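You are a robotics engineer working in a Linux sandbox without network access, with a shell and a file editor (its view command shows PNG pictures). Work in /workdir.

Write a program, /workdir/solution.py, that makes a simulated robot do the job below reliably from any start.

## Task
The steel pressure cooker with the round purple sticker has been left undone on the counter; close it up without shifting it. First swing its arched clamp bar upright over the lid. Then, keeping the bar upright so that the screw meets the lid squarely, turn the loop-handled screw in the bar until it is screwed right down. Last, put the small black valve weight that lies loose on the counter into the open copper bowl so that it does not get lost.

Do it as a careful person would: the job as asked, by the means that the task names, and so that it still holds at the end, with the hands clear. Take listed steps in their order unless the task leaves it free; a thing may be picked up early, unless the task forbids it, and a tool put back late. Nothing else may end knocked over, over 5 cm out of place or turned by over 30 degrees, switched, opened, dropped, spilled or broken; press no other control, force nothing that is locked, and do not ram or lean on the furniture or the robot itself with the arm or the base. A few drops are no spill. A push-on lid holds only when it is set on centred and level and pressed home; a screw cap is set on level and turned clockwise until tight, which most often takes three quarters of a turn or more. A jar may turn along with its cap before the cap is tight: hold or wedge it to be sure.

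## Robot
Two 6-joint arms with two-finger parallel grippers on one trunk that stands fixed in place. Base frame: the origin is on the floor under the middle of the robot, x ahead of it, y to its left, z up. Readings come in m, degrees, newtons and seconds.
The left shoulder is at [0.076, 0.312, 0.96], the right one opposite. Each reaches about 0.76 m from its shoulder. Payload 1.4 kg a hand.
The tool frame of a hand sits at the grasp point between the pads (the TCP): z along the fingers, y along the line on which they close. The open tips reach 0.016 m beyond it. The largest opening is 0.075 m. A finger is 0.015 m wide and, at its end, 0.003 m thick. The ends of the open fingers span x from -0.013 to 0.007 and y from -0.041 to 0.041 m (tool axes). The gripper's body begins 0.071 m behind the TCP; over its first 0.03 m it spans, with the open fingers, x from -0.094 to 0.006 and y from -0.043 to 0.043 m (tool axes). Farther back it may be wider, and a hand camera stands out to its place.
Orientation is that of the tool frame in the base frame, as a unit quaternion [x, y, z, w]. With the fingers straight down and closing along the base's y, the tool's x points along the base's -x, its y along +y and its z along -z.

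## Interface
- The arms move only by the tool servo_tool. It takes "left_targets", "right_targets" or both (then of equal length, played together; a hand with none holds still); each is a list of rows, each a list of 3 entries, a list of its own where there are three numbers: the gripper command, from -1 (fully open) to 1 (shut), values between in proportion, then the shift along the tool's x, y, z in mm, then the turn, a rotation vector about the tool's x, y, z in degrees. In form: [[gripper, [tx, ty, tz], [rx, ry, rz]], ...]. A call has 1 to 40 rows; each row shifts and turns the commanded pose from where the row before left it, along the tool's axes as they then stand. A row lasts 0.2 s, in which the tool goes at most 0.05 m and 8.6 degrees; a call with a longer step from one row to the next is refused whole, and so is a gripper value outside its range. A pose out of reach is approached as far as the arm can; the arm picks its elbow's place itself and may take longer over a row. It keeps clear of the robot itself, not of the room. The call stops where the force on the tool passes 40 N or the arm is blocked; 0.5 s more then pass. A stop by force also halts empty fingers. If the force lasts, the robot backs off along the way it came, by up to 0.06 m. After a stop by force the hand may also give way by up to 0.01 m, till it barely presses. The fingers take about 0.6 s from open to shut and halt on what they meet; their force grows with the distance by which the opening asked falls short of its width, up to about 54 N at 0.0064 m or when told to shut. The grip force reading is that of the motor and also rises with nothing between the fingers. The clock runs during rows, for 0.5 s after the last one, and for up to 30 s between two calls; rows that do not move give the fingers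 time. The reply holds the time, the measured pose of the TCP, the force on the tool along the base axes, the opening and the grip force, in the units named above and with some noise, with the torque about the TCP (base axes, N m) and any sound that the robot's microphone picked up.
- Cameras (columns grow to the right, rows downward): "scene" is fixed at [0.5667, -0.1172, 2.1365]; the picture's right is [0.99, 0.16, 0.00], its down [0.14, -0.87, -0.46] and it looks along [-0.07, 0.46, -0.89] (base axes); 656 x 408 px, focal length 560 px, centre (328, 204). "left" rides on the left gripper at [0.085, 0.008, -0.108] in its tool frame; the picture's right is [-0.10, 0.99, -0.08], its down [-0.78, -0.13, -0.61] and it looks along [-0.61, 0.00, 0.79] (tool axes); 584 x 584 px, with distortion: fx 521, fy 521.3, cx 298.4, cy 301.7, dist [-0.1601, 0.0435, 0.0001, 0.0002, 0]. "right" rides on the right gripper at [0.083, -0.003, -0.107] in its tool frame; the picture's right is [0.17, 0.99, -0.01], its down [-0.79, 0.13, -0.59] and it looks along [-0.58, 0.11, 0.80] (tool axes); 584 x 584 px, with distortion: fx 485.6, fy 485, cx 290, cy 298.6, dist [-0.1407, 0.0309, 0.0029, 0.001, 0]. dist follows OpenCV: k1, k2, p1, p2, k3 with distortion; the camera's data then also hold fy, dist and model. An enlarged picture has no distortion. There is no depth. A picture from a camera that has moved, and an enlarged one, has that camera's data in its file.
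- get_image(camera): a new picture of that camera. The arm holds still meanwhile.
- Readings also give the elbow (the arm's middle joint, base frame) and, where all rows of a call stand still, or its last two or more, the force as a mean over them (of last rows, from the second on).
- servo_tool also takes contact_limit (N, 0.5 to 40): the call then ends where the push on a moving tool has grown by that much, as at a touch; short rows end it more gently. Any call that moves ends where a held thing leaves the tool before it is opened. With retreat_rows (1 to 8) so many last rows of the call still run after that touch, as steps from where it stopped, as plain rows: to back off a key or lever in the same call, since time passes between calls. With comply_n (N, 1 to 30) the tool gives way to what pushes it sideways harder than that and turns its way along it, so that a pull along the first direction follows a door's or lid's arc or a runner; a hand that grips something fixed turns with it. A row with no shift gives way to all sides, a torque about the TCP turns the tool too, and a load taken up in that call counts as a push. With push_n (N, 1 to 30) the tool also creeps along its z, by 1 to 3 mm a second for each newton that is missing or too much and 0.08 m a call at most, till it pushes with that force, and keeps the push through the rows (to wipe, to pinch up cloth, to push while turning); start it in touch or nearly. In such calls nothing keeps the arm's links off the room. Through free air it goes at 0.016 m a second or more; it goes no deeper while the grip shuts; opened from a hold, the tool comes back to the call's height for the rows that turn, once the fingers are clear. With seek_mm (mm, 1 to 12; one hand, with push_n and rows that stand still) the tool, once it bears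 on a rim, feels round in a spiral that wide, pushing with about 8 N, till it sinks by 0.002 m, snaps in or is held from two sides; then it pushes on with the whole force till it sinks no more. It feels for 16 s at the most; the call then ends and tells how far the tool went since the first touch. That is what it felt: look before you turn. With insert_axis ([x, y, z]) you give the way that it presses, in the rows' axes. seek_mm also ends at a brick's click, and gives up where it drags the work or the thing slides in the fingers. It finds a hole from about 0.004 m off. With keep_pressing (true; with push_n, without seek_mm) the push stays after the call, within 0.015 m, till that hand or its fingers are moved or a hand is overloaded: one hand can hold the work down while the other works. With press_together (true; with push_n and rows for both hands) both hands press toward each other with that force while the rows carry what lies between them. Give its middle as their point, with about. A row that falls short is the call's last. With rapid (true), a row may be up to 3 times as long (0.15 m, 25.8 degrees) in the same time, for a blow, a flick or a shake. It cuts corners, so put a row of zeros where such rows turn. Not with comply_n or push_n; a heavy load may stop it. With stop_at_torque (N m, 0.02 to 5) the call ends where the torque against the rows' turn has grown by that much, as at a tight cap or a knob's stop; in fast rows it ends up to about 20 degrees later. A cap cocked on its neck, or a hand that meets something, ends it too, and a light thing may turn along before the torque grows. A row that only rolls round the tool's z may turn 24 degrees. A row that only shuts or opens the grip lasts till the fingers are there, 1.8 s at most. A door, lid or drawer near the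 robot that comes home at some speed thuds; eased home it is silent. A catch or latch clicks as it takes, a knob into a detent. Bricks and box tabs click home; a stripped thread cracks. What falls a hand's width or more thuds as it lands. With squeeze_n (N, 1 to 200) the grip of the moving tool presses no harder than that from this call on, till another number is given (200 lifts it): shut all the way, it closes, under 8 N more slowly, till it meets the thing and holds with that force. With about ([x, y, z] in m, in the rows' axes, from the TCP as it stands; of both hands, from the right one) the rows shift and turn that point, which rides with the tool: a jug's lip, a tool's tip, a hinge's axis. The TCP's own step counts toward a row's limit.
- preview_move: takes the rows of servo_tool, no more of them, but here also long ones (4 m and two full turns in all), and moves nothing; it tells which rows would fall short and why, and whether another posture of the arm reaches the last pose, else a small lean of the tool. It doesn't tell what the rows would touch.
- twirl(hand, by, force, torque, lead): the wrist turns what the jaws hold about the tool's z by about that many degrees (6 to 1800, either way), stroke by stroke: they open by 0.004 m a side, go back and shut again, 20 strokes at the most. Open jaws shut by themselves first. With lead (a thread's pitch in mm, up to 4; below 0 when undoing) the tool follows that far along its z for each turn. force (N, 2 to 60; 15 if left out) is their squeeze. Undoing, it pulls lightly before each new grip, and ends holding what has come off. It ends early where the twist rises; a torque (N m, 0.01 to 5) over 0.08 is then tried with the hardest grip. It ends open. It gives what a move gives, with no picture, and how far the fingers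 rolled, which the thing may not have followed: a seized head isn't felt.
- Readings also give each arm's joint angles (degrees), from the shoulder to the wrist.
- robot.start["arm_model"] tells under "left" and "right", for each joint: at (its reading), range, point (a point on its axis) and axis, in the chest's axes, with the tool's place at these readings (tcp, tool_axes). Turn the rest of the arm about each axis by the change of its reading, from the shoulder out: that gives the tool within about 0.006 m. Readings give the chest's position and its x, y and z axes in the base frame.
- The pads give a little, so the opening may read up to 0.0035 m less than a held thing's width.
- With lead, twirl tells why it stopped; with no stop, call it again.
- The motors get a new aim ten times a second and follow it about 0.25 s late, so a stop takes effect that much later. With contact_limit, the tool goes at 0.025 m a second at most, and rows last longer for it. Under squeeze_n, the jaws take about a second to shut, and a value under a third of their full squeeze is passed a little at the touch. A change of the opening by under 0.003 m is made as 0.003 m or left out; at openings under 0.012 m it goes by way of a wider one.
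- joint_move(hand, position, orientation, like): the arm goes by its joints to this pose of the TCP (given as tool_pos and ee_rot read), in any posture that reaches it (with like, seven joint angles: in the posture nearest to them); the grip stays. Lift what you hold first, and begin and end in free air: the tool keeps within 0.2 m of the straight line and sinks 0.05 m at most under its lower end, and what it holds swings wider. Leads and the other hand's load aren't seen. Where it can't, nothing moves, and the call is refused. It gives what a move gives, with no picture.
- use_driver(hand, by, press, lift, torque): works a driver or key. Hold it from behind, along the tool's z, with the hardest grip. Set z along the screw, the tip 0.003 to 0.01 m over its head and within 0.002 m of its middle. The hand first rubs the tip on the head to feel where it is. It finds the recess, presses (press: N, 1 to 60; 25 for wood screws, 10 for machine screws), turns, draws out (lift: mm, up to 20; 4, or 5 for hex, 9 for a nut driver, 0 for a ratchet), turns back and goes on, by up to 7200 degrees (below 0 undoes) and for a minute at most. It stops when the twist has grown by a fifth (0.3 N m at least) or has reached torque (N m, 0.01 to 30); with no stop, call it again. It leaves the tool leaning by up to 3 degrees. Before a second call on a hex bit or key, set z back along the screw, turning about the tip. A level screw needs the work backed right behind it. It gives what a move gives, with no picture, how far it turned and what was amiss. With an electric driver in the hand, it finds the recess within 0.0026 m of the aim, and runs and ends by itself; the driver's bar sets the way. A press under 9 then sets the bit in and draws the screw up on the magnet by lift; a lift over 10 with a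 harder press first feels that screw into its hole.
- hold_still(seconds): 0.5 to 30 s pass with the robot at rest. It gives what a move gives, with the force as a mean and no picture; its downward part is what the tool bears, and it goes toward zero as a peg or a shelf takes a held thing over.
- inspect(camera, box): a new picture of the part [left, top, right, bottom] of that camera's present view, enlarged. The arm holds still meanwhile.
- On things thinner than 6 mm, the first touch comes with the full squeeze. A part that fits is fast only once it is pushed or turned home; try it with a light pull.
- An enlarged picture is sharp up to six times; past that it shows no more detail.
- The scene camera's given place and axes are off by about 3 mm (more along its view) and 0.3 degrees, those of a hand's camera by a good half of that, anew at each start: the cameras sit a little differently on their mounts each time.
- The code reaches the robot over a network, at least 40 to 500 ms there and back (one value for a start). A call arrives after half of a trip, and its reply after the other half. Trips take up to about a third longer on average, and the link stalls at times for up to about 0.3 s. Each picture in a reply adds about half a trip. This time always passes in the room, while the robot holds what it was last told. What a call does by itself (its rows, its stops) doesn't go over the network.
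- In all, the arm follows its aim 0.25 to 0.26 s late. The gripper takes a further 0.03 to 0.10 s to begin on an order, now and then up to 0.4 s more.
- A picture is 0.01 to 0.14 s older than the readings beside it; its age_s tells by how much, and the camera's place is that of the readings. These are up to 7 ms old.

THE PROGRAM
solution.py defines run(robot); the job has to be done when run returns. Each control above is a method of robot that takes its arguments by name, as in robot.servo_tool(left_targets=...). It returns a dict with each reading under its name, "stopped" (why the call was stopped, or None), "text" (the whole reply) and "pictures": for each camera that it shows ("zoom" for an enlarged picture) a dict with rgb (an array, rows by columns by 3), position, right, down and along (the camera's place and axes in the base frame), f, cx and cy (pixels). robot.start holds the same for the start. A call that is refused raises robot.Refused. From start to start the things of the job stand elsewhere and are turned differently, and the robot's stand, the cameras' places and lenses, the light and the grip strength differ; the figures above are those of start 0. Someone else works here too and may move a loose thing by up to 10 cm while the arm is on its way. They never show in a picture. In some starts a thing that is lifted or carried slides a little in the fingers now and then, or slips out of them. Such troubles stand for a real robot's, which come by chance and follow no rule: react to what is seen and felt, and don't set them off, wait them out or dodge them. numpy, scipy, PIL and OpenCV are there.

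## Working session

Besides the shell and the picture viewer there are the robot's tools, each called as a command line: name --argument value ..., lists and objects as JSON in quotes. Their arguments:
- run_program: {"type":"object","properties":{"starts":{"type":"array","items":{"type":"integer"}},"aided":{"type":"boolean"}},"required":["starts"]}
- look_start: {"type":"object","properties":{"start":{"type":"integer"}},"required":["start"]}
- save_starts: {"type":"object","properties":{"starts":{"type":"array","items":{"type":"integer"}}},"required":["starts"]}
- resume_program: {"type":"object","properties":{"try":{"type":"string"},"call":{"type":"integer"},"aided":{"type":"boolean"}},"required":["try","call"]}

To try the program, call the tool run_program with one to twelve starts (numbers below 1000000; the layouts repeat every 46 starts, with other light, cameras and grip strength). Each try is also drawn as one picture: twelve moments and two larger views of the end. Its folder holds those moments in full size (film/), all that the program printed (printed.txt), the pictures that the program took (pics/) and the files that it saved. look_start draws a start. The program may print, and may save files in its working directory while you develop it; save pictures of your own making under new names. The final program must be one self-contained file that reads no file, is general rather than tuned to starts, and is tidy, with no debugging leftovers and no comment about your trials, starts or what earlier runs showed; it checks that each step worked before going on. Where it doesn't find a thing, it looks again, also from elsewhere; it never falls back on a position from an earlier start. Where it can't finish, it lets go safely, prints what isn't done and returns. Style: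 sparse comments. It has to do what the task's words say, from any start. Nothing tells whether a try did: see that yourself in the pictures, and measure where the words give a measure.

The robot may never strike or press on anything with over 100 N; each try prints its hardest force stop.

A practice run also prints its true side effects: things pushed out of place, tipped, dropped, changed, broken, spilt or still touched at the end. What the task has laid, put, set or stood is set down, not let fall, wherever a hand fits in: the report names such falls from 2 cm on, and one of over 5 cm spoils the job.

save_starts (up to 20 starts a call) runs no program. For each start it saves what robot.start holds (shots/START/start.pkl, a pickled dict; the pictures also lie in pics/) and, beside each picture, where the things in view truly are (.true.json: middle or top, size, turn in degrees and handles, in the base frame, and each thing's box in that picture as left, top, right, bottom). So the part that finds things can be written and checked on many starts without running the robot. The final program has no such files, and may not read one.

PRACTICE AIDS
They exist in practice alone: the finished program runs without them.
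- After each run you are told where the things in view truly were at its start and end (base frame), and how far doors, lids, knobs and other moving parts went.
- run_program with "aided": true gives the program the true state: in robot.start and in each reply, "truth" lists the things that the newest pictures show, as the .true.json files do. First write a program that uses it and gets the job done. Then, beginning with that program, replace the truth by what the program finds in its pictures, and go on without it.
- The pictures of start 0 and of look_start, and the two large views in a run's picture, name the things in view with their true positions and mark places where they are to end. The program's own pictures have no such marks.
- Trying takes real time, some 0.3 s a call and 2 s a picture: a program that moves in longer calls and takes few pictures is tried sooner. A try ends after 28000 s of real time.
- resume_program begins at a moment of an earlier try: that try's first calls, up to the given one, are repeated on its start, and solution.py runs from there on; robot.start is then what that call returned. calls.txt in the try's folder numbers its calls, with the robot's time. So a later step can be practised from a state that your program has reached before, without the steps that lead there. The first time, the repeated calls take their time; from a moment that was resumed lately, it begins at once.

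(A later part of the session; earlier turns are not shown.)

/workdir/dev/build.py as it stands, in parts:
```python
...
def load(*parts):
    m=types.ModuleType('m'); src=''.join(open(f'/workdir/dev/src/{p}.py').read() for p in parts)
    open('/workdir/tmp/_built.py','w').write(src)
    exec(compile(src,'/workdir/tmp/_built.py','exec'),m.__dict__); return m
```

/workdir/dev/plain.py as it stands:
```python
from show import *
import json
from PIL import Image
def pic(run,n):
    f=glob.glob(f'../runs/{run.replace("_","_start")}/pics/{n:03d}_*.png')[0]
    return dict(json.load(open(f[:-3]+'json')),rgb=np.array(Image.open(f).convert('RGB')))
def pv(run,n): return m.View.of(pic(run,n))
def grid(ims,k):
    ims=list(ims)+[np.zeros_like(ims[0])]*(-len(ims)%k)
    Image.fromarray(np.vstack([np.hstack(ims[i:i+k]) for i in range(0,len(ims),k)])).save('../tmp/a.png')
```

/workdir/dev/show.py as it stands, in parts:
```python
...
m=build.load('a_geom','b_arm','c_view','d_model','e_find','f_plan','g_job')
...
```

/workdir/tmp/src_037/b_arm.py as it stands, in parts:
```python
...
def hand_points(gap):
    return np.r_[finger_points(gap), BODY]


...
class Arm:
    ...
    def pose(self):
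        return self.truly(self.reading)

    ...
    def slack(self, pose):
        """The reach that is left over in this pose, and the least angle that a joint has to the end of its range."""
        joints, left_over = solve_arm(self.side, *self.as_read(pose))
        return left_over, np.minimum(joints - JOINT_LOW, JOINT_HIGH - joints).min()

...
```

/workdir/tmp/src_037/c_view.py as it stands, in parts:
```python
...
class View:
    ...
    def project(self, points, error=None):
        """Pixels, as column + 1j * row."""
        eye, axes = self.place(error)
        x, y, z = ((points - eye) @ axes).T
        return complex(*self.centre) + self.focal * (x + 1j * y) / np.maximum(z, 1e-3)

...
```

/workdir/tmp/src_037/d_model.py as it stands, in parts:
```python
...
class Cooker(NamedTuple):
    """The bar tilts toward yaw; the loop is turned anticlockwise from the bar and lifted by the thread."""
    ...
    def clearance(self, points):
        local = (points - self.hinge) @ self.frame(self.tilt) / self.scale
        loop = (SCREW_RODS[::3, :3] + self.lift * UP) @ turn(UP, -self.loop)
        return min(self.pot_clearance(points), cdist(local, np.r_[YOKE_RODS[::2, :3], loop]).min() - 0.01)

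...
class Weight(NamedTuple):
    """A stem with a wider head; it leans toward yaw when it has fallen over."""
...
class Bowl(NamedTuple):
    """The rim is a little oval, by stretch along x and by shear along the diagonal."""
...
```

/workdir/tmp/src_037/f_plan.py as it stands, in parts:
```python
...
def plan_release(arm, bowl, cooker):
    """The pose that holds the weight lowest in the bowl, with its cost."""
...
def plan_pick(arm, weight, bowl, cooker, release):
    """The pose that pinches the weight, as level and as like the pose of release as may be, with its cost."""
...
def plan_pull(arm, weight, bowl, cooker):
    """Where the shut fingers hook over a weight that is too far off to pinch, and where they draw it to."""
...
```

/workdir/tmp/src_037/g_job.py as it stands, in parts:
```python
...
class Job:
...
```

run_program --starts '[1057,1058,1059,1060,1061,1062,1063,1064,1065,1066,1067,1068]'

```text
start 1057: the program ran to its end; ended at 356 s after 247 calls; force stops 0; side effects: pressure cooker valve weight was let fall 4 cm into its place; picture: runs/037_start1057/film.png
truly, at the start (base frame, m): yoke of the sixth steel pressure cooker from the l middle [0.577, -0.034, 1.05], turned to 70.0 degrees (shut 0.0, open 70.0); clamp screw of the sixth steel pressure cooker fro middle [0.5, -0.02, 1.078], turned to 1023.1 degrees (shut 0.0, open 1080.0); pressure cooker valve weight middle [0.629, 0.192, 0.932], turned -124.0 degrees; copper weighing bowl middle [0.804, 0.123, 0.948], turned -99.0 degrees; clamp spindle of the sixth steel pressure cooker f middle [0.55, -0.029, 1.06], slid to 0.0146 (shut 0.0, open 0.017); right stock cupboard door middle [0.498, -0.294, 0.521], turned to 0.0 degrees (shut 0.0, open 108.0);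 left stock cupboard door middle [0.495, 0.168, 0.521], turned to 0.0 degrees (shut 0.0, open 108.0); steel pressure cooker middle [0.663, -0.05, 0.995], turned -101.0 degrees
truly, at the end (base frame, m): yoke of the sixth steel pressure cooker from the l middle [0.666, -0.05, 1.111], turned to 0.0 degrees (shut 0.0, open 70.0); clamp screw of the sixth steel pressure cooker fro middle [0.666, -0.05, 1.18], turned to 0.0 degrees (shut 0.0, open 1080.0); pressure cooker valve weight middle [0.835, 0.13, 0.934], turned -75.0 degrees; copper weighing bowl middle [0.802, 0.124, 0.948], turned -101.0 degrees; clamp spindle of the sixth steel pressure cooker f middle [0.666, -0.05, 1.126], slid to -0.0 (shut 0.0, open 0.017)
truly, parts that move: yoke of the sixth steel pressure cooker from the l turns from 0 (shut) to 70 (open) degrees: 70 at the start, -0 to 70 on the way, 0 at the end; clamp screw of the sixth steel pressure cooker fro turns from 0 (shut) to 1080 (open) degrees: 1023.1 at the start, -0 to 1023.1 on the way, 0 at the end; clamp spindle of the sixth steel pressure cooker f slides from 0 (shut) to 17 (open) mm: 14.6 at the start, -0 to 14.6 on the way, -0 at the end; right stock cupboard door turns from 0 (shut) to 108 (open) degrees: 0 at the start, 0 to 0 on the way, 0 at the end; left stock cupboard door turns from 0 (shut) to 108 (open) degrees: 0 at the start, 0 to 0 on the way, 0 at the end; counter kettle bail turns from 0 (shut) to 70 (open) degrees: 0 at the start, 0 to 0 on the way, 0 at the end; shop scale tare button slides from 0 (shut) to 2 (open) mm: -0 at the start, -0 to -0 on the way, -0 at the end
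Trouble: the weight is not where it was
Done: the cooker is closed and the valve weight is in the bowl.

start 1058: the program ran to its end; ended at 396 s after 229 calls; force stops 0; side effects: none; picture: runs/037_start1058/film.png
truly, at the start (base frame, m): yoke of the sixth steel pressure cooker from the l middle [0.619, 0.235, 1.083], turned to 70.0 degrees (shut 0.0, open 70.0); clamp screw of the sixth steel pressure cooker fro middle [0.546, 0.201, 1.112], turned to 1023.1 degrees (shut 0.0, open 1080.0); pressure cooker valve weight middle [0.519, 0.372, 0.962], turned 104.0 degrees; copper weighing bowl middle [0.612, 0.61, 0.978], turned -168.0 degrees; coin middle [0.365, 0.795, 0.953], turned 129.0 degrees; coin middle [0.395, 0.826, 0.953], turned -51.0 degrees; card reader enter key middle [0.357, 0.855, 0.978], slid to -0.0 (shut 0.0, open 0.002); clamp spindle of the sixth steel pressure cooker f middle [0.593, 0.223, 1.093], slid to 0.015 (shut 0.0, open 0.017)
truly, at the end (base frame, m): yoke of the sixth steel pressure cooker from the l middle [0.7, 0.272, 1.145], turned to 0.0 degrees (shut 0.0, open 70.0); clamp screw of the sixth steel pressure cooker fro middle [0.7, 0.272, 1.216], turned to -0.0 degrees (shut 0.0, open 1080.0); pressure cooker valve weight middle [0.625, 0.615, 0.964], turned 125.0 degrees; copper weighing bowl middle [0.612, 0.61, 0.978], turned -168.0 degrees
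truly, parts that move: yoke of the sixth steel pressure cooker from the l turns from 0 (shut) to 70 (open) degrees: 70 at the start, -0 to 70 on the way, 0 at the end; clamp screw of the sixth steel pressure cooker fro turns from 0 (shut) to 1080 (open) degrees: 1023.1 at the start, -0 to 1023.1 on the way, -0 at the end; card reader enter key slides from 0 (shut) to 2 (open) mm: -0 at the start, -0 to -0 on the way, -0 at the end; clamp spindle of the sixth steel pressure cooker f slides from 0 (shut) to 17 (open) mm: 15 at the start, 0 to 15 on the way, -0 at the end; counter kettle bail turns from 0 (shut) to 70 (open) degrees: 0 at the start, 0 to 0 on the way, 0 at the end; shop scale tare button slides from 0 (shut) to 2 (open) mm: -0 at the start, -0 to -0 on the way, -0 at the end; left stock cupboard door turns from 0 (shut) to 108 (open) degrees: 0 at the start, 0 to 0 on the way, 0 at the end
Done: the cooker is closed and the valve weight is in the bowl.

start 1059: the program ran to its end; ended at 384 s after 216 calls; force stops 0; side effects: none; picture: runs/037_start1059/film.png
truly, at the start (base frame, m): yoke of the sixth steel pressure cooker from the l middle [0.536, 0.337, 1.003], turned to 70.0 degrees (shut 0.0, open 70.0); clamp screw of the sixth steel pressure cooker fro middle [0.521, 0.264, 1.03], turned to 1023.1 degrees (shut 0.0, open 1080.0); pressure cooker valve weight middle [0.389, 0.52, 0.892], turned -156.0 degrees; copper weighing bowl middle [0.459, 0.779, 0.907], turned -63.0 degrees; clamp spindle of the sixth steel pressure cooker f middle [0.53, 0.311, 1.013], slid to 0.0138 (shut 0.0, open 0.016); steel pressure cooker middle [0.552, 0.418, 0.951], turned -12.0 degrees; pressure cooker lid middle [0.552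, 0.418, 1.039], turned -12.0 degrees; left stock cupboard door middle [0.315, 0.496, 0.504], turned to 0.0 degrees (shut 0.0, open 108.0)
truly, at the end (base frame, m): yoke of the sixth steel pressure cooker from the l middle [0.551, 0.416, 1.061], turned to 0.0 degrees (shut 0.0, open 70.0); clamp screw of the sixth steel pressure cooker fro middle [0.551, 0.416, 1.126], turned to 2.0 degrees (shut 0.0, open 1080.0); pressure cooker valve weight middle [0.464, 0.792, 0.894], turned -140.0 degrees; copper weighing bowl middle [0.458, 0.779, 0.907], turned -62.0 degrees; pressure cooker lid middle [0.551, 0.416, 1.039], turned -9.0 degrees; steel pressure cooker middle [0.551, 0.416, 0.951], turned -9.0 degrees
truly, parts that move: yoke of the sixth steel pressure cooker from the l turns from 0 (shut) to 70 (open) degrees: 70 at the start, -0 to 70 on the way, 0 at the end; clamp screw of the sixth steel pressure cooker fro turns from 0 (shut) to 1080 (open) degrees: 1023.1 at the start, 2 to 1023.1 on the way, 2 at the end; clamp spindle of the sixth steel pressure cooker f slides from 0 (shut) to 16 (open) mm: 13.8 at the start, 0 to 13.8 on the way, 0 at the end; left stock cupboard door turns from 0 (shut) to 108 (open) degrees: 0 at the start, 0 to 0 on the way, 0 at the end; counter kettle bail turns from 0 (shut) to 70 (open) degrees: 0 at the start, 0 to 0 on the way, 0 at the end; shop scale tare button slides from 0 (shut) to 2 (open) mm: -0 at the start, -0 to -0 on the way, -0 at the end
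Done: the cooker is closed and the valve weight is in the bowl.

start 1060: the program ran to its end; ended at 473 s after 279 calls; force stops 0; side effects: pressure cooker valve weight was let fall 2 cm into its place; picture: runs/037_start1060/film.png
truly, at the start (base frame, m): yoke of the sixth steel pressure cooker from the l middle [0.618, -0.019, 0.979], turned to 70.0 degrees (shut 0.0, open 70.0); clamp screw of the sixth steel pressure cooker fro middle [0.556, -0.058, 1.006], turned to 1023.1 degrees (shut 0.0, open 1080.0); pressure cooker valve weight middle [0.741, 0.152, 0.87], turned -169.0 degrees; copper weighing bowl middle [0.802, 0.301, 0.885], turned 130.0 degrees; clamp spindle of the sixth steel pressure cooker f middle [0.596, -0.033, 0.989], slid to 0.0137 (shut 0.0, open 0.016); steel pressure cooker middle [0.688, 0.024, 0.928], turned -58.0 degrees; pressure cooker lid middle [0.688, 0.024, 1.014], turned -58.0 degrees; gift card middle [0.531, 0.711, 0.861], turned -4.0 degrees; left stock cupboard door middle [0.533, 0.212, 0.486], turned to 0.0 degrees (shut 0.0, open 108.0); coin middle [0.717, 0.599, 0.862], turned -84.0 degrees; right stock cupboard door middle [0.576, -0.217, 0.486], turned to 0.0 degrees (shut 0.0, open 108.0)
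truly, at the end (base frame, m): yoke of the sixth steel pressure cooker from the l middle [0.689, 0.02, 1.036], turned to 0.0 degrees (shut 0.0, open 70.0); clamp screw of the sixth steel pressure cooker fro middle [0.689, 0.02, 1.101], turned to -0.0 degrees (shut 0.0, open 1080.0); pressure cooker valve weight middle [0.796, 0.332, 0.871], turned 143.0 degrees; copper weighing bowl middle [0.798, 0.304, 0.885], turned 133.0 degrees
truly, parts that move: yoke of the sixth steel pressure cooker from the l turns from 0 (shut) to 70 (open) degrees: 70 at the start, -0 to 70 on the way, 0 at the end; clamp screw of the sixth steel pressure cooker fro turns from 0 (shut) to 1080 (open) degrees: 1023.1 at the start, -0 to 1023.1 on the way, -0 at the end; clamp spindle of the sixth steel pressure cooker f slides from 0 (shut) to 16 (open) mm: 13.7 at the start, -0 to 13.7 on the way, -0 at the end; left stock cupboard door turns from 0 (shut) to 108 (open) degrees: 0 at the start, 0 to 0 on the way, 0 at the end; right stock cupboard door turns from 0 (shut) to 108 (open) degrees: 0 at the start, 0 to 0 on the way, 0 at the end; counter kettle bail turns from 0 (shut) to 70 (open) degrees: 0 at the start, 0 to 0 on the way, 0 at the end; shop scale tare button slides from 0 (shut) to 2 (open) mm: -0 at the start, -0 to -0 on the way, -0 at the end; card reader enter key slides from 0 (shut) to 2 (open) mm: -0 at the start, -0 to -0 on the way, -0 at the end
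Trouble: stopped in row 8 (left hand): the held thing left the tool; the commanded pose is now the measured one
Done: the cooker is closed and the valve weight is in the bowl.

start 1061: the program ran to its end; ended at 351 s after 243 calls; force stops 0; side effects: none; picture: runs/037_start1061/film.png
truly, at the start (base frame, m): yoke of the sixth steel pressure cooker from the l middle [0.592, -0.192, 0.948], turned to 70.0 degrees (shut 0.0, open 70.0); clamp screw of the sixth steel pressure cooker fro middle [0.543, -0.242, 0.973], turned to 1023.1 degrees (shut 0.0, open 1080.0); pressure cooker valve weight middle [0.665, 0.125, 0.843], turned -146.0 degrees; copper weighing bowl middle [0.779, 0.165, 0.857], turned -172.0 degrees; clamp spindle of the sixth steel pressure cooker f middle [0.575, -0.21, 0.957], slid to 0.0131 (shut 0.0, open 0.015); steel pressure cooker middle [0.648, -0.137, 0.899], turned -45.0 degrees; pressure cooker lid middle [0.648, -0.137, 0.981], turned -45.0 degrees; gift card middle [0.615, 0.536, 0.834], turned -16.0 degrees; coin middle [0.768, 0.396, 0.835], turned -96.0 degrees; ink pad middle [0.785, -0.463, 0.841], turned -96.0 degrees; right stock cupboard door middle [0.481, -0.344, 0.475], turned to 0.0 degrees (shut 0.0, open 108.0); coin middle [0.805, 0.397, 0.835], turned -96.0 degrees; card reader enter key middle [0.799, 0.438, 0.856], slid to -0.0 (shut 0.0, open 0.002); card reader cancel key middle [0.798, 0.468, 0.856], slid to -0.0 (shut 0.0, open 0.002)
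truly, at the end (base frame, m): yoke of the sixth steel pressure cooker from the l middle [0.647, -0.139, 1.002], turned to 0.0 degrees (shut 0.0, open 70.0); clamp screw of the sixth steel pressure cooker fro middle [0.647, -0.138, 1.064], turned to -0.0 degrees (shut 0.0, open 1080.0); pressure cooker valve weight middle [0.799, 0.146, 0.844], turned -133.0 degrees; copper weighing bowl middle [0.777, 0.165, 0.857], turned -171.0 degrees; clamp spindle of the sixth steel pressure cooker f middle [0.647, -0.139, 1.016], slid to -0.0 (shut 0.0, open 0.015); pressure cooker lid middle [0.647, -0.138, 0.981], turned -43.0 degrees
truly, parts that move: yoke of the sixth steel pressure cooker from the l turns from 0 (shut) to 70 (open) degrees: 70 at the start, -0 to 70 on the way, 0 at the end; clamp screw of the sixth steel pressure cooker fro turns from 0 (shut) to 1080 (open) degrees: 1023.1 at the start, -0 to 1023.1 on the way, -0 at the end; clamp spindle of the sixth steel pressure cooker f slides from 0 (shut) to 15 (open) mm: 13.1 at the start, -0 to 13.1 on the way, -0 at the end; right stock cupboard door turns from 0 (shut) to 108 (open) degrees: 0 at the start, 0 to 0 on the way, 0 at the end; card reader enter key slides from 0 (shut) to 2 (open) mm: -0 at the start, -0 to -0 on the way, -0 at the end; card reader cancel key slides from 0 (shut) to 2 (open) mm: -0 at the start, -0 to -0 on the way, -0 at the end; counter kettle bail turns from 0 (shut) to 70 (open) degrees: -0 at the start, -0 to -0 on the way, -0 at the end; shop scale tare button slides from 0 (shut) to 2 (open) mm: -0 at the start, -0 to -0 on the way, -0 at the end
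Trouble: the weight is not where it was
Done: the cooker is closed and the valve weight is in the bowl.

start 1062: the program ran to its end; ended at 394 s after 229 calls; force stops 0; side effects: none; picture: runs/037_start1062/film.png
truly, at the start (base frame, m): yoke of the sixth steel pressure cooker from the l middle [0.559, -0.075, 1.056], turned to 70.0 degrees (shut 0.0, open 70.0); clamp screw of the sixth steel pressure cooker fro middle [0.503, -0.019, 1.084], turned to 1023.1 degrees (shut 0.0, open 1080.0); pressure cooker valve weight middle [0.553, 0.037, 0.938], turned 75.0 degrees; copper weighing bowl middle [0.749, 0.194, 0.954], turned -3.0 degrees; steel pressure cooker middle [0.621, -0.136, 1.001], turned -135.0 degrees; clamp spindle of the sixth steel pressure cooker f middle [0.539, -0.055, 1.066], slid to 0.0146 (shut 0.0, open 0.017); pressure cooker lid middle [0.621, -0.136, 1.093], turned -135.0 degrees; right stock cupboard door middle [0.472, -0.4, 0.527], turned to 0.0 degrees (shut 0.0, open 108.0); coin middle [0.696, 0.458, 0.93], turned -89.0 degrees
truly, at the end (base frame, m): yoke of the sixth steel pressure cooker from the l middle [0.621, -0.136, 1.117], turned to 0.0 degrees (shut 0.0, open 70.0); clamp screw of the sixth steel pressure cooker fro middle [0.621, -0.136, 1.186], turned to 0.0 degrees (shut 0.0, open 1080.0); pressure cooker valve weight middle [0.75, 0.195, 0.94], turned 99.0 degrees; copper weighing bowl middle [0.748, 0.195, 0.954], turned -3.0 degrees; clamp spindle of the sixth steel pressure cooker f middle [0.621, -0.136, 1.132], slid to -0.0 (shut 0.0, open 0.017); pressure cooker lid middle [0.621, -0.136, 1.093], turned -134.0 degrees; steel pressure cooker middle [0.621, -0.136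, 1.001], turned -134.0 degrees
truly, parts that move: yoke of the sixth steel pressure cooker from the l turns from 0 (shut) to 70 (open) degrees: 70 at the start, -0 to 70 on the way, 0 at the end; clamp screw of the sixth steel pressure cooker fro turns from 0 (shut) to 1080 (open) degrees: 1023.1 at the start, -0 to 1034.5 on the way, 0 at the end; clamp spindle of the sixth steel pressure cooker f slides from 0 (shut) to 17 (open) mm: 14.6 at the start, -0 to 14.8 on the way, -0 at the end; right stock cupboard door turns from 0 (shut) to 108 (open) degrees: 0 at the start, 0 to 0 on the way, 0 at the end; counter kettle bail turns from 0 (shut) to 70 (open) degrees: -0 at the start, -0 to -0 on the way, -0 at the end; shop scale tare button slides from 0 (shut) to 2 (open) mm: -0 at the start, -0 to -0 on the way, -0 at the end; left stock cupboard door turns from 0 (shut) to 108 (open) degrees: 0 at the start, 0 to 0 on the way, 0 at the end; card reader enter key slides from 0 (shut) to 2 (open) mm: -0 at the start, -0 to -0 on the way, -0 at the end
Done: the cooker is closed and the valve weight is in the bowl.

start 1063: the program ran to its end; ended at 1174 s after 891 calls; force stops 0; side effects: none; picture: runs/037_start1063/film.png
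truly, at the start (base frame, m): yoke of the sixth steel pressure cooker from the l middle [0.517, -0.103, 0.936], turned to 70.0 degrees (shut 0.0, open 70.0); clamp screw of the sixth steel pressure cooker fro middle [0.449, -0.085, 0.961], turned to 1023.1 degrees (shut 0.0, open 1080.0); pressure cooker valve weight middle [0.675, -0.04, 0.831], turned 11.0 degrees; copper weighing bowl middle [0.621, 0.11, 0.845], turned -34.0 degrees; clamp spindle of the sixth steel pressure cooker f middle [0.493, -0.097, 0.945], slid to 0.0131 (shut 0.0, open 0.015); gift card middle [0.473, 0.542, 0.823], turned -8.0 degrees; steel pressure cooker middle [0.593, -0.123, 0.887], turned -105.0 degrees; pressure cooker lid middle [0.593, -0.123, 0.969], turned -105.0 degrees; coin middle [0.644, 0.423, 0.823], turned 92.0 degrees; coin middle [0.68, 0.429, 0.823], turned -88.0 degrees; card reader enter key middle [0.669, 0.469, 0.845], slid to -0.0 (shut 0.0, open 0.002); card reader cancel key middle [0.664, 0.499, 0.845], slid to -0.0 (shut 0.0, open 0.002); card reader five key middle [0.696, 0.489, 0.85], slid to -0.0 (shut 0.0, open 0.002); top left unit drawer middle [0.608, 0.556, 0.711], slid to 0.0 (shut 0.0, open 0.437); card reader middle [0.733, 0.496, 0.847], turned -80.0 degrees; right stock cupboard door middle [0.459, -0.347, 0.463], turned to 0.0 degrees (shut 0.0, open 108.0)
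truly, at the end (base frame, m): yoke of the sixth steel pressure cooker from the l middle [0.596, -0.122, 0.99], turned to 0.0 degrees (shut 0.0, open 70.0); clamp screw of the sixth steel pressure cooker fro middle [0.596, -0.122, 1.052], turned to 0.1 degrees (shut 0.0, open 1080.0); pressure cooker valve weight middle [0.673, -0.13, 0.831], turned 12.0 degrees; copper weighing bowl middle [0.62, 0.111, 0.845], turned -35.0 degrees; clamp spindle of the sixth steel pressure cooker f middle [0.596, -0.122, 1.004], slid to 0.0 (shut 0.0, open 0.015); pressure cooker lid middle [0.596, -0.122, 0.969], turned -106.0 degrees
truly, parts that move: yoke of the sixth steel pressure cooker from the l turns from 0 (shut) to 70 (open) degrees: 70 at the start, -0 to 70 on the way, 0 at the end; clamp screw of the sixth steel pressure cooker fro turns from 0 (shut) to 1080 (open) degrees: 1023.1 at the start, 0.1 to 1023.3 on the way, 0.1 at the end; clamp spindle of the sixth steel pressure cooker f slides from 0 (shut) to 15 (open) mm: 13.1 at the start, 0 to 13.1 on the way, 0 at the end; card reader enter key slides from 0 (shut) to 2 (open) mm: -0 at the start, -0 to -0 on the way, -0 at the end; card reader cancel key slides from 0 (shut) to 2 (open) mm: -0 at the start, -0 to -0 on the way, -0 at the end; card reader five key slides from 0 (shut) to 2 (open) mm: -0 at the start, -0 to -0 on the way, -0 at the end; top left unit drawer slides from 0 (shut) to 437 (open) mm: 0 at the start, 0 to 0 on the way, 0 at the end; right stock cupboard door turns from 0 (shut) to 108 (open) degrees: 0 at the start, 0 to 0 on the way, 0 at the end
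Trouble: the weight is not where it was
Trouble: the weight is not in sight
Trouble: the weight is not in sight
Trouble: the weight is not in sight
Trouble: the weight is not in sight
Trouble: the weight is not in sight
Trouble: the weight is not in sight
Not done: the cooker is closed, but the valve weight is not in the bowl.

start 1064: the program ran to its end; ended at 317 s after 229 calls; force stops 0; side effects: none; picture: runs/037_start1064/film.png
truly, at the start (base frame, m): yoke of the sixth steel pressure cooker from the l middle [0.488, -0.095, 0.981], turned to 70.0 degrees (shut 0.0, open 70.0); clamp screw of the sixth steel pressure cooker fro middle [0.442, -0.152, 1.008], turned to 1023.1 degrees (shut 0.0, open 1080.0); pressure cooker valve weight middle [0.408, 0.079, 0.871], turned 79.0 degrees; copper weighing bowl middle [0.705, 0.115, 0.886], turned -93.0 degrees; clamp spindle of the sixth steel pressure cooker f middle [0.471, -0.115, 0.99], slid to 0.0137 (shut 0.0, open 0.016); coin middle [0.561, 0.53, 0.863], turned -86.0 degrees; steel pressure cooker middle [0.538, -0.031, 0.93], turned -38.0 degrees; coin middle [0.599, 0.537, 0.863], turned -86.0 degrees; ink pad middle [0.732, -0.35, 0.87], turned -86.0 degrees; pressure cooker lid middle [0.538, -0.031, 1.016], turned -38.0 degrees; gift card middle [0.379, 0.646, 0.863], turned -6.0 degrees; guarantee card middle [0.712, -0.481, 0.863], turned 4.0 degrees; shop scale tare button middle [0.768, 0.299, 0.924], slid to -0.0 (shut 0.0, open 0.002); right stock cupboard door middle [0.398, -0.282, 0.488], turned to 0.0 degrees (shut 0.0, open 108.0); top left unit drawer middle [0.519, 0.666, 0.746], slid to 0.0 (shut 0.0, open 0.457); card reader middle [0.652, 0.608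, 0.888], turned -78.0 degrees
truly, at the end (base frame, m): yoke of the sixth steel pressure cooker from the l middle [0.538, -0.03, 1.038], turned to 0.0 degrees (shut 0.0, open 70.0); clamp screw of the sixth steel pressure cooker fro middle [0.538, -0.03, 1.102], turned to 0.0 degrees (shut 0.0, open 1080.0); pressure cooker valve weight middle [0.718, 0.113, 0.873], turned 99.0 degrees; copper weighing bowl middle [0.704, 0.116, 0.886], turned -93.0 degrees; clamp spindle of the sixth steel pressure cooker f middle [0.538, -0.03, 1.052], slid to -0.0 (shut 0.0, open 0.016); pressure cooker lid middle [0.538, -0.03, 1.016], turned -40.0 degrees; steel pressure cooker middle [0.538, -0.03, 0.93], turned -40.0 degrees
truly, parts that move: yoke of the sixth steel pressure cooker from the l turns from 0 (shut) to 70 (open) degrees: 70 at the start, -0 to 70 on the way, 0 at the end; clamp screw of the sixth steel pressure cooker fro turns from 0 (shut) to 1080 (open) degrees: 1023.1 at the start, -0 to 1043.9 on the way, 0 at the end; clamp spindle of the sixth steel pressure cooker f slides from 0 (shut) to 16 (open) mm: 13.7 at the start, 0 to 13.9 on the way, -0 at the end; shop scale tare button slides from 0 (shut) to 2 (open) mm: -0 at the start, -0 to -0 on the way, -0 at the end; right stock cupboard door turns from 0 (shut) to 108 (open) degrees: 0 at the start, 0 to 0 on the way, 0 at the end; top left unit drawer slides from 0 (shut) to 457 (open) mm: 0 at the start, 0 to 0 on the way, 0 at the end; counter kettle bail turns from 0 (shut) to 70 (open) degrees: 0 at the start, 0 to 0 on the way, 0 at the end
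Done: the cooker is closed and the valve weight is in the bowl.

start 1065: the program ran to its end; ended at 319 s after 230 calls; force stops 0; side effects: none; picture: runs/037_start1065/film.png
truly, at the start (base frame, m): yoke of the sixth steel pressure cooker from the l middle [0.612, -0.011, 0.98], turned to 70.0 degrees (shut 0.0, open 70.0); clamp screw of the sixth steel pressure cooker fro middle [0.538, -0.011, 1.007], turned to 1023.1 degrees (shut 0.0, open 1080.0); pressure cooker valve weight middle [0.589, 0.103, 0.871], turned 103.0 degrees; copper weighing bowl middle [0.814, 0.272, 0.885], turned 112.0 degrees; clamp spindle of the sixth steel pressure cooker f middle [0.586, -0.011, 0.989], slid to 0.0136 (shut 0.0, open 0.016); gift card middle [0.561, 0.664, 0.862], turned -7.0 degrees; steel pressure cooker middle [0.693, -0.012, 0.929], turned -90.0 degrees; coin middle [0.741, 0.545, 0.863], turned -87.0 degrees; pressure cooker lid middle [0.693, -0.012, 1.015], turned -90.0 degrees; right stock cupboard door middle [0.564, -0.262, 0.488], turned to 0.0 degrees (shut 0.0, open 108.0); left stock cupboard door middle [0.54, 0.168, 0.488], turned to 0.0 degrees (shut 0.0, open 108.0)
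truly, at the end (base frame, m): yoke of the sixth steel pressure cooker from the l middle [0.699, -0.011, 1.037], turned to 0.0 degrees (shut 0.0, open 70.0); clamp screw of the sixth steel pressure cooker fro middle [0.699, -0.011, 1.101], turned to 0.1 degrees (shut 0.0, open 1080.0); pressure cooker valve weight middle [0.79, 0.263, 0.873], turned 110.0 degrees; copper weighing bowl middle [0.811, 0.27, 0.885], turned 108.0 degrees
truly, parts that move: yoke of the sixth steel pressure cooker from the l turns from 0 (shut) to 70 (open) degrees: 70 at the start, -0 to 70 on the way, 0 at the end; clamp screw of the sixth steel pressure cooker fro turns from 0 (shut) to 1080 (open) degrees: 1023.1 at the start, 0.1 to 1023.6 on the way, 0.1 at the end; clamp spindle of the sixth steel pressure cooker f slides from 0 (shut) to 16 (open) mm: 13.6 at the start, 0 to 13.6 on the way, 0 at the end; right stock cupboard door turns from 0 (shut) to 108 (open) degrees: 0 at the start, 0 to 0 on the way, 0 at the end; left stock cupboard door turns from 0 (shut) to 108 (open) degrees: 0 at the start, 0 to 0 on the way, 0 at the end; shop scale tare button slides from 0 (shut) to 2 (open) mm: -0 at the start, -0 to -0 on the way, -0 at the end; counter kettle bail turns from 0 (shut) to 70 (open) degrees: 0 at the start, 0 to 0 on the way, 0 at the end; card reader enter key slides from 0 (shut) to 2 (open) mm: -0 at the start, -0 to -0 on the way, -0 at the end
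Done: the cooker is closed and the valve weight is in the bowl.

start 1066: the program ran to its end; ended at 320 s after 240 calls; force stops 0; side effects: none; picture: runs/037_start1066/film.png
truly, at the start (base frame, m): yoke of the sixth steel pressure cooker from the l middle [0.459, -0.072, 0.95], turned to 70.0 degrees (shut 0.0, open 70.0); clamp screw of the sixth steel pressure cooker fro middle [0.39, -0.084, 0.975], turned to 1023.1 degrees (shut 0.0, open 1080.0); pressure cooker valve weight middle [0.442, 0.116, 0.845], turned -146.0 degrees; copper weighing bowl middle [0.722, 0.067, 0.859], turned 161.0 degrees; clamp spindle of the sixth steel pressure cooker f middle [0.434, -0.076, 0.959], slid to 0.0131 (shut 0.0, open 0.015); coin middle [0.588, 0.49, 0.837], turned 94.0 degrees; steel pressure cooker middle [0.536, -0.058, 0.901], turned -80.0 degrees; pressure cooker lid middle [0.536, -0.058, 0.983], turned -80.0 degrees; coin middle [0.624, 0.497, 0.837], turned -86.0 degrees; gift card middle [0.415, 0.604, 0.837], turned -6.0 degrees; ink pad middle [0.742, -0.354, 0.844], turned -86.0 degrees; guarantee card middle [0.722, -0.479, 0.837], turned 4.0 degrees; shop scale tare button middle [0.783, 0.267, 0.895], slid to -0.0 (shut 0.0, open 0.002); card reader middle [0.676, 0.565, 0.861], turned -78.0 degrees; right stock cupboard door middle [0.423, -0.285, 0.478], turned to 0.0 degrees (shut 0.0, open 108.0); left stock cupboard door middle [0.397, 0.127, 0.478], turned to 0.0 degrees (shut 0.0, open 108.0)
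truly, at the end (base frame, m): yoke of the sixth steel pressure cooker from the l middle [0.537, -0.058, 1.004], turned to 0.0 degrees (shut 0.0, open 70.0); clamp screw of the sixth steel pressure cooker fro middle [0.537, -0.058, 1.066], turned to -0.0 degrees (shut 0.0, open 1080.0); pressure cooker valve weight middle [0.723, 0.071, 0.847], turned -143.0 degrees; copper weighing bowl middle [0.72, 0.07, 0.859], turned 155.0 degrees; clamp spindle of the sixth steel pressure cooker f middle [0.537, -0.058, 1.018], slid to -0.0 (shut 0.0, open 0.015); pressure cooker lid middle [0.537, -0.058, 0.983], turned -80.0 degrees; steel pressure cooker middle [0.537, -0.058, 0.901], turned -80.0 degrees
truly, parts that move: yoke of the sixth steel pressure cooker from the l turns from 0 (shut) to 70 (open) degrees: 70 at the start, -0 to 70 on the way, 0 at the end; clamp screw of the sixth steel pressure cooker fro turns from 0 (shut) to 1080 (open) degrees: 1023.1 at the start, -0 to 1023.1 on the way, -0 at the end; clamp spindle of the sixth steel pressure cooker f slides from 0 (shut) to 15 (open) mm: 13.1 at the start, 0 to 13.1 on the way, -0 at the end; shop scale tare button slides from 0 (shut) to 2 (open) mm: -0 at the start, -0 to -0 on the way, -0 at the end; right stock cupboard door turns from 0 (shut) to 108 (open) degrees: 0 at the start, 0 to 0 on the way, 0 at the end; left stock cupboard door turns from 0 (shut) to 108 (open) degrees: 0 at the start, 0 to 0 on the way, 0 at the end; counter kettle bail turns from 0 (shut) to 70 (open) degrees: 0 at the start, 0 to 0 on the way, 0 at the end
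Done: the cooker is closed and the valve weight is in the bowl.

start 1067: the program ran to its end; ended at 339 s after 227 calls; force stops 0; side effects: none; picture: runs/037_start1067/film.png
truly, at the start (base frame, m): yoke of the sixth steel pressure cooker from the l middle [0.464, 0.336, 1.052], turned to 70.0 degrees (shut 0.0, open 70.0); clamp screw of the sixth steel pressure cooker fro middle [0.413, 0.276, 1.081], turned to 1023.1 degrees (shut 0.0, open 1080.0); pressure cooker valve weight middle [0.332, 0.531, 0.934], turned 168.0 degrees; copper weighing bowl middle [0.406, 0.758, 0.95], turned -81.0 degrees; clamp spindle of the sixth steel pressure cooker f middle [0.446, 0.315, 1.062], slid to 0.0147 (shut 0.0, open 0.017); steel pressure cooker middle [0.522, 0.403, 0.997], turned -41.0 degrees; pressure cooker lid middle [0.522, 0.403, 1.09], turned -41.0 degrees
truly, at the end (base frame, m): yoke of the sixth steel pressure cooker from the l middle [0.52, 0.401, 1.114], turned to 0.0 degrees (shut 0.0, open 70.0); clamp screw of the sixth steel pressure cooker fro middle [0.52, 0.401, 1.183], turned to 0.1 degrees (shut 0.0, open 1080.0); pressure cooker valve weight middle [0.403, 0.755, 0.936], turned 164.0 degrees; copper weighing bowl middle [0.406, 0.758, 0.95], turned -81.0 degrees; pressure cooker lid middle [0.521, 0.402, 1.09], turned -41.0 degrees; steel pressure cooker middle [0.52, 0.401, 0.997], turned -41.0 degrees
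truly, parts that move: yoke of the sixth steel pressure cooker from the l turns from 0 (shut) to 70 (open) degrees: 70 at the start, -0 to 70 on the way, 0 at the end; clamp screw of the sixth steel pressure cooker fro turns from 0 (shut) to 1080 (open) degrees: 1023.1 at the start, 0.1 to 1023.1 on the way, 0.1 at the end; clamp spindle of the sixth steel pressure cooker f slides from 0 (shut) to 17 (open) mm: 14.7 at the start, 0 to 14.7 on the way, 0 at the end; shop scale tare button slides from 0 (shut) to 2 (open) mm: -0 at the start, -0 to -0 on the way, -0 at the end
Trouble: the weight is not where it was
Done: the cooker is closed and the valve weight is in the bowl.

start 1068: the program ran to its end; ended at 433 s after 269 calls; force stops 0; side effects: none; picture: runs/037_start1068/film.png
truly, at the start (base frame, m): yoke of the sixth steel pressure cooker from the l middle [0.594, 0.056, 1.062], turned to 70.0 degrees (shut 0.0, open 70.0); clamp screw of the sixth steel pressure cooker fro middle [0.527, 0.097, 1.091], turned to 1023.1 degrees (shut 0.0, open 1080.0); pressure cooker valve weight middle [0.533, 0.21, 0.945], turned 15.0 degrees; copper weighing bowl middle [0.744, 0.327, 0.961], turned 30.0 degrees; right stock cupboard door middle [0.556, -0.25, 0.533], turned to 0.0 degrees (shut 0.0, open 108.0); clamp spindle of the sixth steel pressure cooker f middle [0.57, 0.071, 1.073], slid to 0.0147 (shut 0.0, open 0.017); left stock cupboard door middle [0.5, 0.209, 0.533], turned to 0.0 degrees (shut 0.0, open 108.0); steel pressure cooker middle [0.669, 0.011, 1.008], turned -121.0 degrees
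truly, at the end (base frame, m): yoke of the sixth steel pressure cooker from the l middle [0.67, 0.013, 1.124], turned to 0.0 degrees (shut 0.0, open 70.0); clamp screw of the sixth steel pressure cooker fro middle [0.67, 0.013, 1.193], turned to 0.0 degrees (shut 0.0, open 1080.0); pressure cooker valve weight middle [0.775, 0.332, 0.946], turned 113.0 degrees; copper weighing bowl middle [0.744, 0.327, 0.961], turned 30.0 degrees
truly, parts that move: yoke of the sixth steel pressure cooker from the l turns from 0 (shut) to 70 (open) degrees: 70 at the start, -0 to 70 on the way, 0 at the end; clamp screw of the sixth steel pressure cooker fro turns from 0 (shut) to 1080 (open) degrees: 1023.1 at the start, -0 to 1035.3 on the way, 0 at the end; right stock cupboard door turns from 0 (shut) to 108 (open) degrees: 0 at the start, 0 to 0 on the way, 0 at the end; clamp spindle of the sixth steel pressure cooker f slides from 0 (shut) to 17 (open) mm: 14.7 at the start, 0 to 14.8 on the way, -0 at the end; left stock cupboard door turns from 0 (shut) to 108 (open) degrees: 0 at the start, 0 to 0 on the way, 0 at the end; counter kettle bail turns from 0 (shut) to 70 (open) degrees: 0 at the start, 0 to 0 on the way, 0 at the end; shop scale tare button slides from 0 (shut) to 2 (open) mm: -0 at the start, -0 to -0 on the way, -0 at the end; card reader enter key slides from 0 (shut) to 2 (open) mm: -0 at the start, -0 to -0 on the way, -0 at the end
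Trouble: the weight is not where it was
Trouble: stopped in row 5 (left hand): the held thing left the tool; the commanded pose is now the measured one
Done: the cooker is closed and the valve weight is in the bowl.
```

View /workdir/runs/037_start1063/film.png

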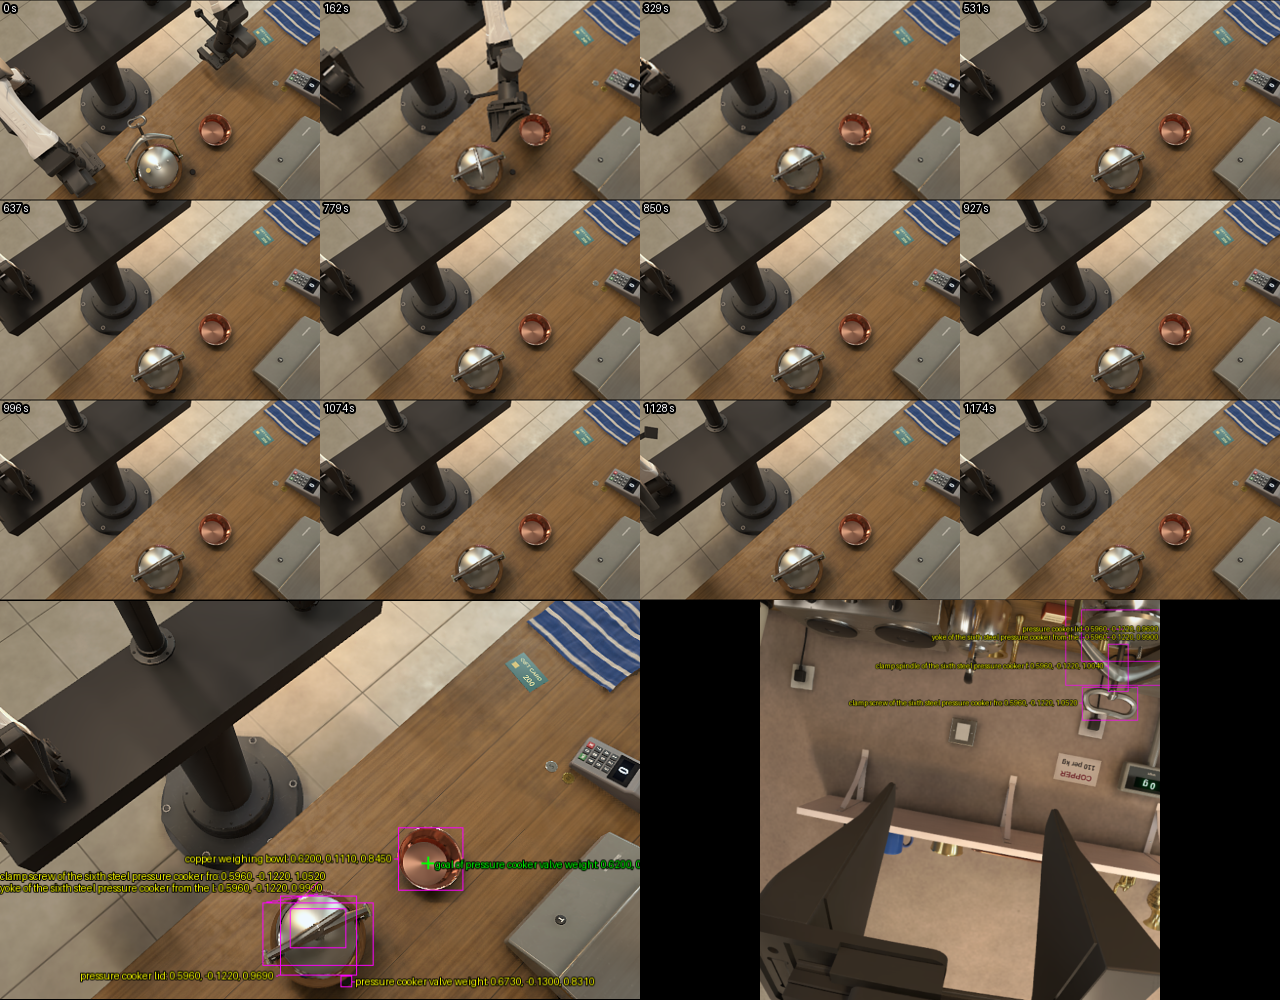

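```bash
cd /workdir; for r in 1060 1068; do echo $r; tail -90 runs/037_start$r/calls.txt | awk '{printf "%s:%s:%s ", $1,$2,substr($4,1,3)}'; echo; done
```

```text
1060
190:320.2:get 191:322.8:ser 192:324.1:ser 193:325.7:ser 194:326.9:ser 195:328.4:ser 196:329.8:ser 197:331.0:ser 198:332.3:ser 199:332.6:ins 200:334.0:get 201:336.6:ser 202:336.9:ins 203:338.2:get 204:340.8:ser 205:341.1:ins 206:342.5:get 207:345.0:ser 208:345.4:ins 209:346.7:get 210:349.4:ser 211:351.1:ser 212:352.3:ser 213:353.3:ser 214:354.4:ser 215:354.7:ins 216:356.0:get 217:362.6:ser 218:363.6:joi 219:363.9:get 220:365.0:ins 221:365.5:ins 222:366.1:get 223:367.1:ins 224:374.1:ser 225:380.8:ser 226:381.1:get 227:383.7:ser 228:384.7:ser 229:385.1:get 230:387.5:ser 231:387.9:get 232:390.2:ser 233:391.2:ser 234:392.2:ser 235:393.3:ser 236:394.9:ser 237:396.4:ser 238:397.8:ser 239:399.4:ser 240:401.6:ser 241:407.6:ser 242:408.6:joi 243:409.0:get 244:410.3:ins 245:410.9:ins 246:411.4:get 247:412.5:ins 248:421.1:ser 249:426.3:ser 250:426.7:get 251:429.1:ser 252:430.1:ser 253:430.4:get 254:432.8:ser 255:433.8:ser 256:434.8:ser 257:435.1:get 258:437.5:ser 259:438.5:ser 260:441.0:ser 261:442.8:ser 262:445.8:ser 263:446.1:get 264:450.2:ser 265:450.6:get 266:452.6:ser 267:453.0:get 268:455.3:ser 269:456.3:ser 270:457.4:ser 271:458.8:ser 272:460.0:ser 273:461.9:ser 274:468.6:ser 275:469.7:joi 276:470.0:get 277:471.2:ins 278:471.7:ins 279:472.3:ins 
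1068
180:289.1:ser 181:290.4:ser 182:291.6:ser 183:292.7:ser 184:293.8:ser 185:294.1:ins 186:295.4:get 187:297.9:ser 188:298.1:ins 189:299.6:get 190:302.3:ser 191:303.8:ser 192:305.2:ser 193:305.4:ins 194:306.6:get 195:312.9:ser 196:313.8:joi 197:314.0:get 198:315.0:ins 199:315.4:ins 200:315.7:get 201:316.7:ins 202:322.8:ser 203:326.2:ser 204:326.4:get 205:329.0:ser 206:330.0:ser 207:330.2:get 208:331.8:ser 209:335.2:ser 210:336.2:joi 211:336.4:get 212:337.3:ins 213:337.7:ins 214:338.1:get 215:339.1:ins 216:347.1:ser 217:350.6:ser 218:350.9:get 219:353.2:ser 220:354.2:ser 221:354.4:get 222:356.9:ser 223:357.9:ser 224:358.1:get 225:360.0:ser 226:362.3:ser 227:364.1:ser 228:367.0:ser 229:371.6:ser 230:372.5:joi 231:372.7:get 232:373.8:ins 233:374.2:ins 234:374.6:get 235:375.6:ins 236:382.0:ser 237:385.9:ser 238:386.2:get 239:388.7:ser 240:389.7:ser 241:390.6:ser 242:391.5:ser 243:391.8:get 244:394.0:ser 245:394.9:ser 246:395.2:get 247:397.4:ser 248:398.4:ser 249:400.7:ser 250:402.4:ser 251:406.4:ser 252:406.7:get 253:410.8:ser 254:411.0:get 255:412.8:ser 256:413.1:get 257:415.6:ser 258:416.5:ser 259:417.5:ser 260:418.4:ser 261:420.1:ser 262:421.5:ser 263:423.4:ser 264:429.8:ser 265:430.7:joi 266:431.0:get 267:432.1:ins 268:432.5:ins 269:432.9:ins 
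```

```bash
cd /workdir/dev; sed -n '/^def plan_pick/,$p' src/f_plan.py | head -75; cat > t76.py <<'E'
from plain import *
import os,types
run='037_1063'
d=f'../runs/{run.replace("_","_start")}/pics'
fs=sorted(f for f in os.listdir(d) if f.endswith('.png')); print(len(fs),fs[-6:])
n=[int(f[:3]) for f in fs if 'scene' in f][-1]
V=pv(run,n); w=np.array([.673,-.13,.831]); px=V.project(w); print(px,V.eye)
x,y=int(px.real),int(px.imag)
im=cv2.resize(V.rgb[max(y-60,0):y+60,max(x-80,0):x+80],None,fx=5,fy=5,interpolation=cv2.INTER_CUBIC)
cv2.circle(im,(5*min(80,x),5*min(60,y)),30,(0,255,0),1); Image.fromarray(im).save('../tmp/a.png')
S=0.822/0.9
c=m.Cooker(.596,-.122,0,S,164,0,8,0); b=m.Bowl(.62,.111,c.counter,S); W=m.Weight(.673,-.13,c.counter,S)
start=pickle.load(open('../shots/5/start.pkl','rb'))
job=m.Job(types.SimpleNamespace(start=start)); job.cooker,job.bowl=c,b
for arm in job.arms.values():
    rc,rel=m.plan_release(arm,b,c); pc,pose=m.plan_pick(arm,W,b,c,rel); uc,_=m.plan_pull(arm,W,b,c)
    print(arm.side,round(rc),round(pc),round(uc),'slack',arm.slack(pose),'room',c.clearance(pose[0]+m.hand_points(m.PICK_GAP)@pose[1].T))
E
python3 t76.py; sed -n 14,50p ../runs/037_start1060/calls.txt | awk '{printf "%s:%s:%s ", $1,$2,substr($4,1,3)}'
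```

```text
def plan_pick(arm, weight, bowl, cooker, release):
    """The pose that pinches the weight, as level and as like the pose of release as may be, with its cost."""
    spot = 0.6 * weight.middle + 0.4 * weight.head
    straight = bearing(spot - arm_root(arm.side))

    def pose_for(yaw, pitch, roll):
        return low_pose(attitude(straight + yaw, pitch, roll), spot, HOLD, 0.036, bowl)

    def cost(yaw, pitch, roll):
        pose, high = pose_for(yaw, pitch, roll)
        slope = abs(pose[1][2, 1])
        return (max(arm.strain(p) + crowding(cooker, arm.side, p, PICK_GAP) for p in (pose, hover(pose)))
                + (high / 0.002)**2 + (high / 0.005)**8 + (slope / 0.25)**2 + (slope / 0.45)**10 + (yaw / 40)**2
                + length(pose[1][2] - release[1][2])**2)

    value, best = cheapest(cost, (0, -15, 15, -40, 40), range(30, 91, 10), range(-45, 46, 15))
    return value, pose_for(*best)[0]


def plan_pull(arm, weight, bowl, cooker):
    """Where the shut fingers hook over a weight that is too far off to pinch, and where they draw it to."""
    away = (weight.middle - arm_root(arm.side))[:2]
    reaches = 0.02, 0.02 - np.clip(length(away) - 0.64, 0.04, 0.1)

    def poses_for(yaw, pitch, roll):
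        axes, ahead = attitude(bearing(away) + yaw, pitch, roll), heading(bearing(away) + yaw)
        flank = TIP - [0.006, 0.007 * axes[2, 1], 0]
        return zip(*(low_pose(axes, weight.middle + reach * ahead, flank, 0, bowl) for reach in reaches))

    def cost(yaw, pitch, roll):
        poses, highs = poses_for(yaw, pitch, roll)
        return (max(arm.strain(p) + crowding(cooker, arm.side, p, 0) for p in (*poses, raised(poses[0], 0.03)))
                + (max(highs) / 0.0015)**2 + (max(highs) / 0.004)**8
                + ((pitch - 30) / 10)**2 + ((abs(roll) - 90) / 25)**2 + (yaw / 20)**2 + 12)

    value, best = cheapest(cost, (0, -20, 20), range(16, 41, 6), (-90, -50, 50, 90))
    return value, next(poses_for(*best))


594 ['919_right.png', '920_right.png', '921_zoom.png', '922_zoom.png', '923_zoom.png', '924_zoom.png']
(355.5803857807956+387.4768258975638j) [ 0.651  -0.1702  1.7896]
left 0 4264 5840 slack (np.float64(-0.06377346164816611), np.float64(19.86961445599418)) room -0.01032749183038609
right 7 1934 1464 slack (np.float64(-0.034978875273682486), np.float64(19.86961445599418)) room -0.005303253412289309
14:43.2:get 15:45.7:ser 16:46.8:ser 17:48.4:ser 18:49.5:ser 19:49.8:get 20:52.1:ser 21:52.5:get 22:54.9:ser 23:57.3:ser 24:57.6:ins 25:61.5:ser 26:63.0:ser 27:64.2:ser 28:65.6:ser 29:67.3:ser 30:68.9:ser 31:74.8:ser 32:75.9:joi 33:76.2:get 34:76.8:ins 35:79.3:get 36:80.4:ins 37:82.3:ser 38:89.4:ser 39:89.7:ins 40:91.2:get 41:94.3:ser 42:95.3:ser 43:96.9:ser 44:98.0:ser 45:98.3:get 46:100.5:ser 47:100.9:get 48:103.1:ser 49:105.8:ser 50:106.1:ins 
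```

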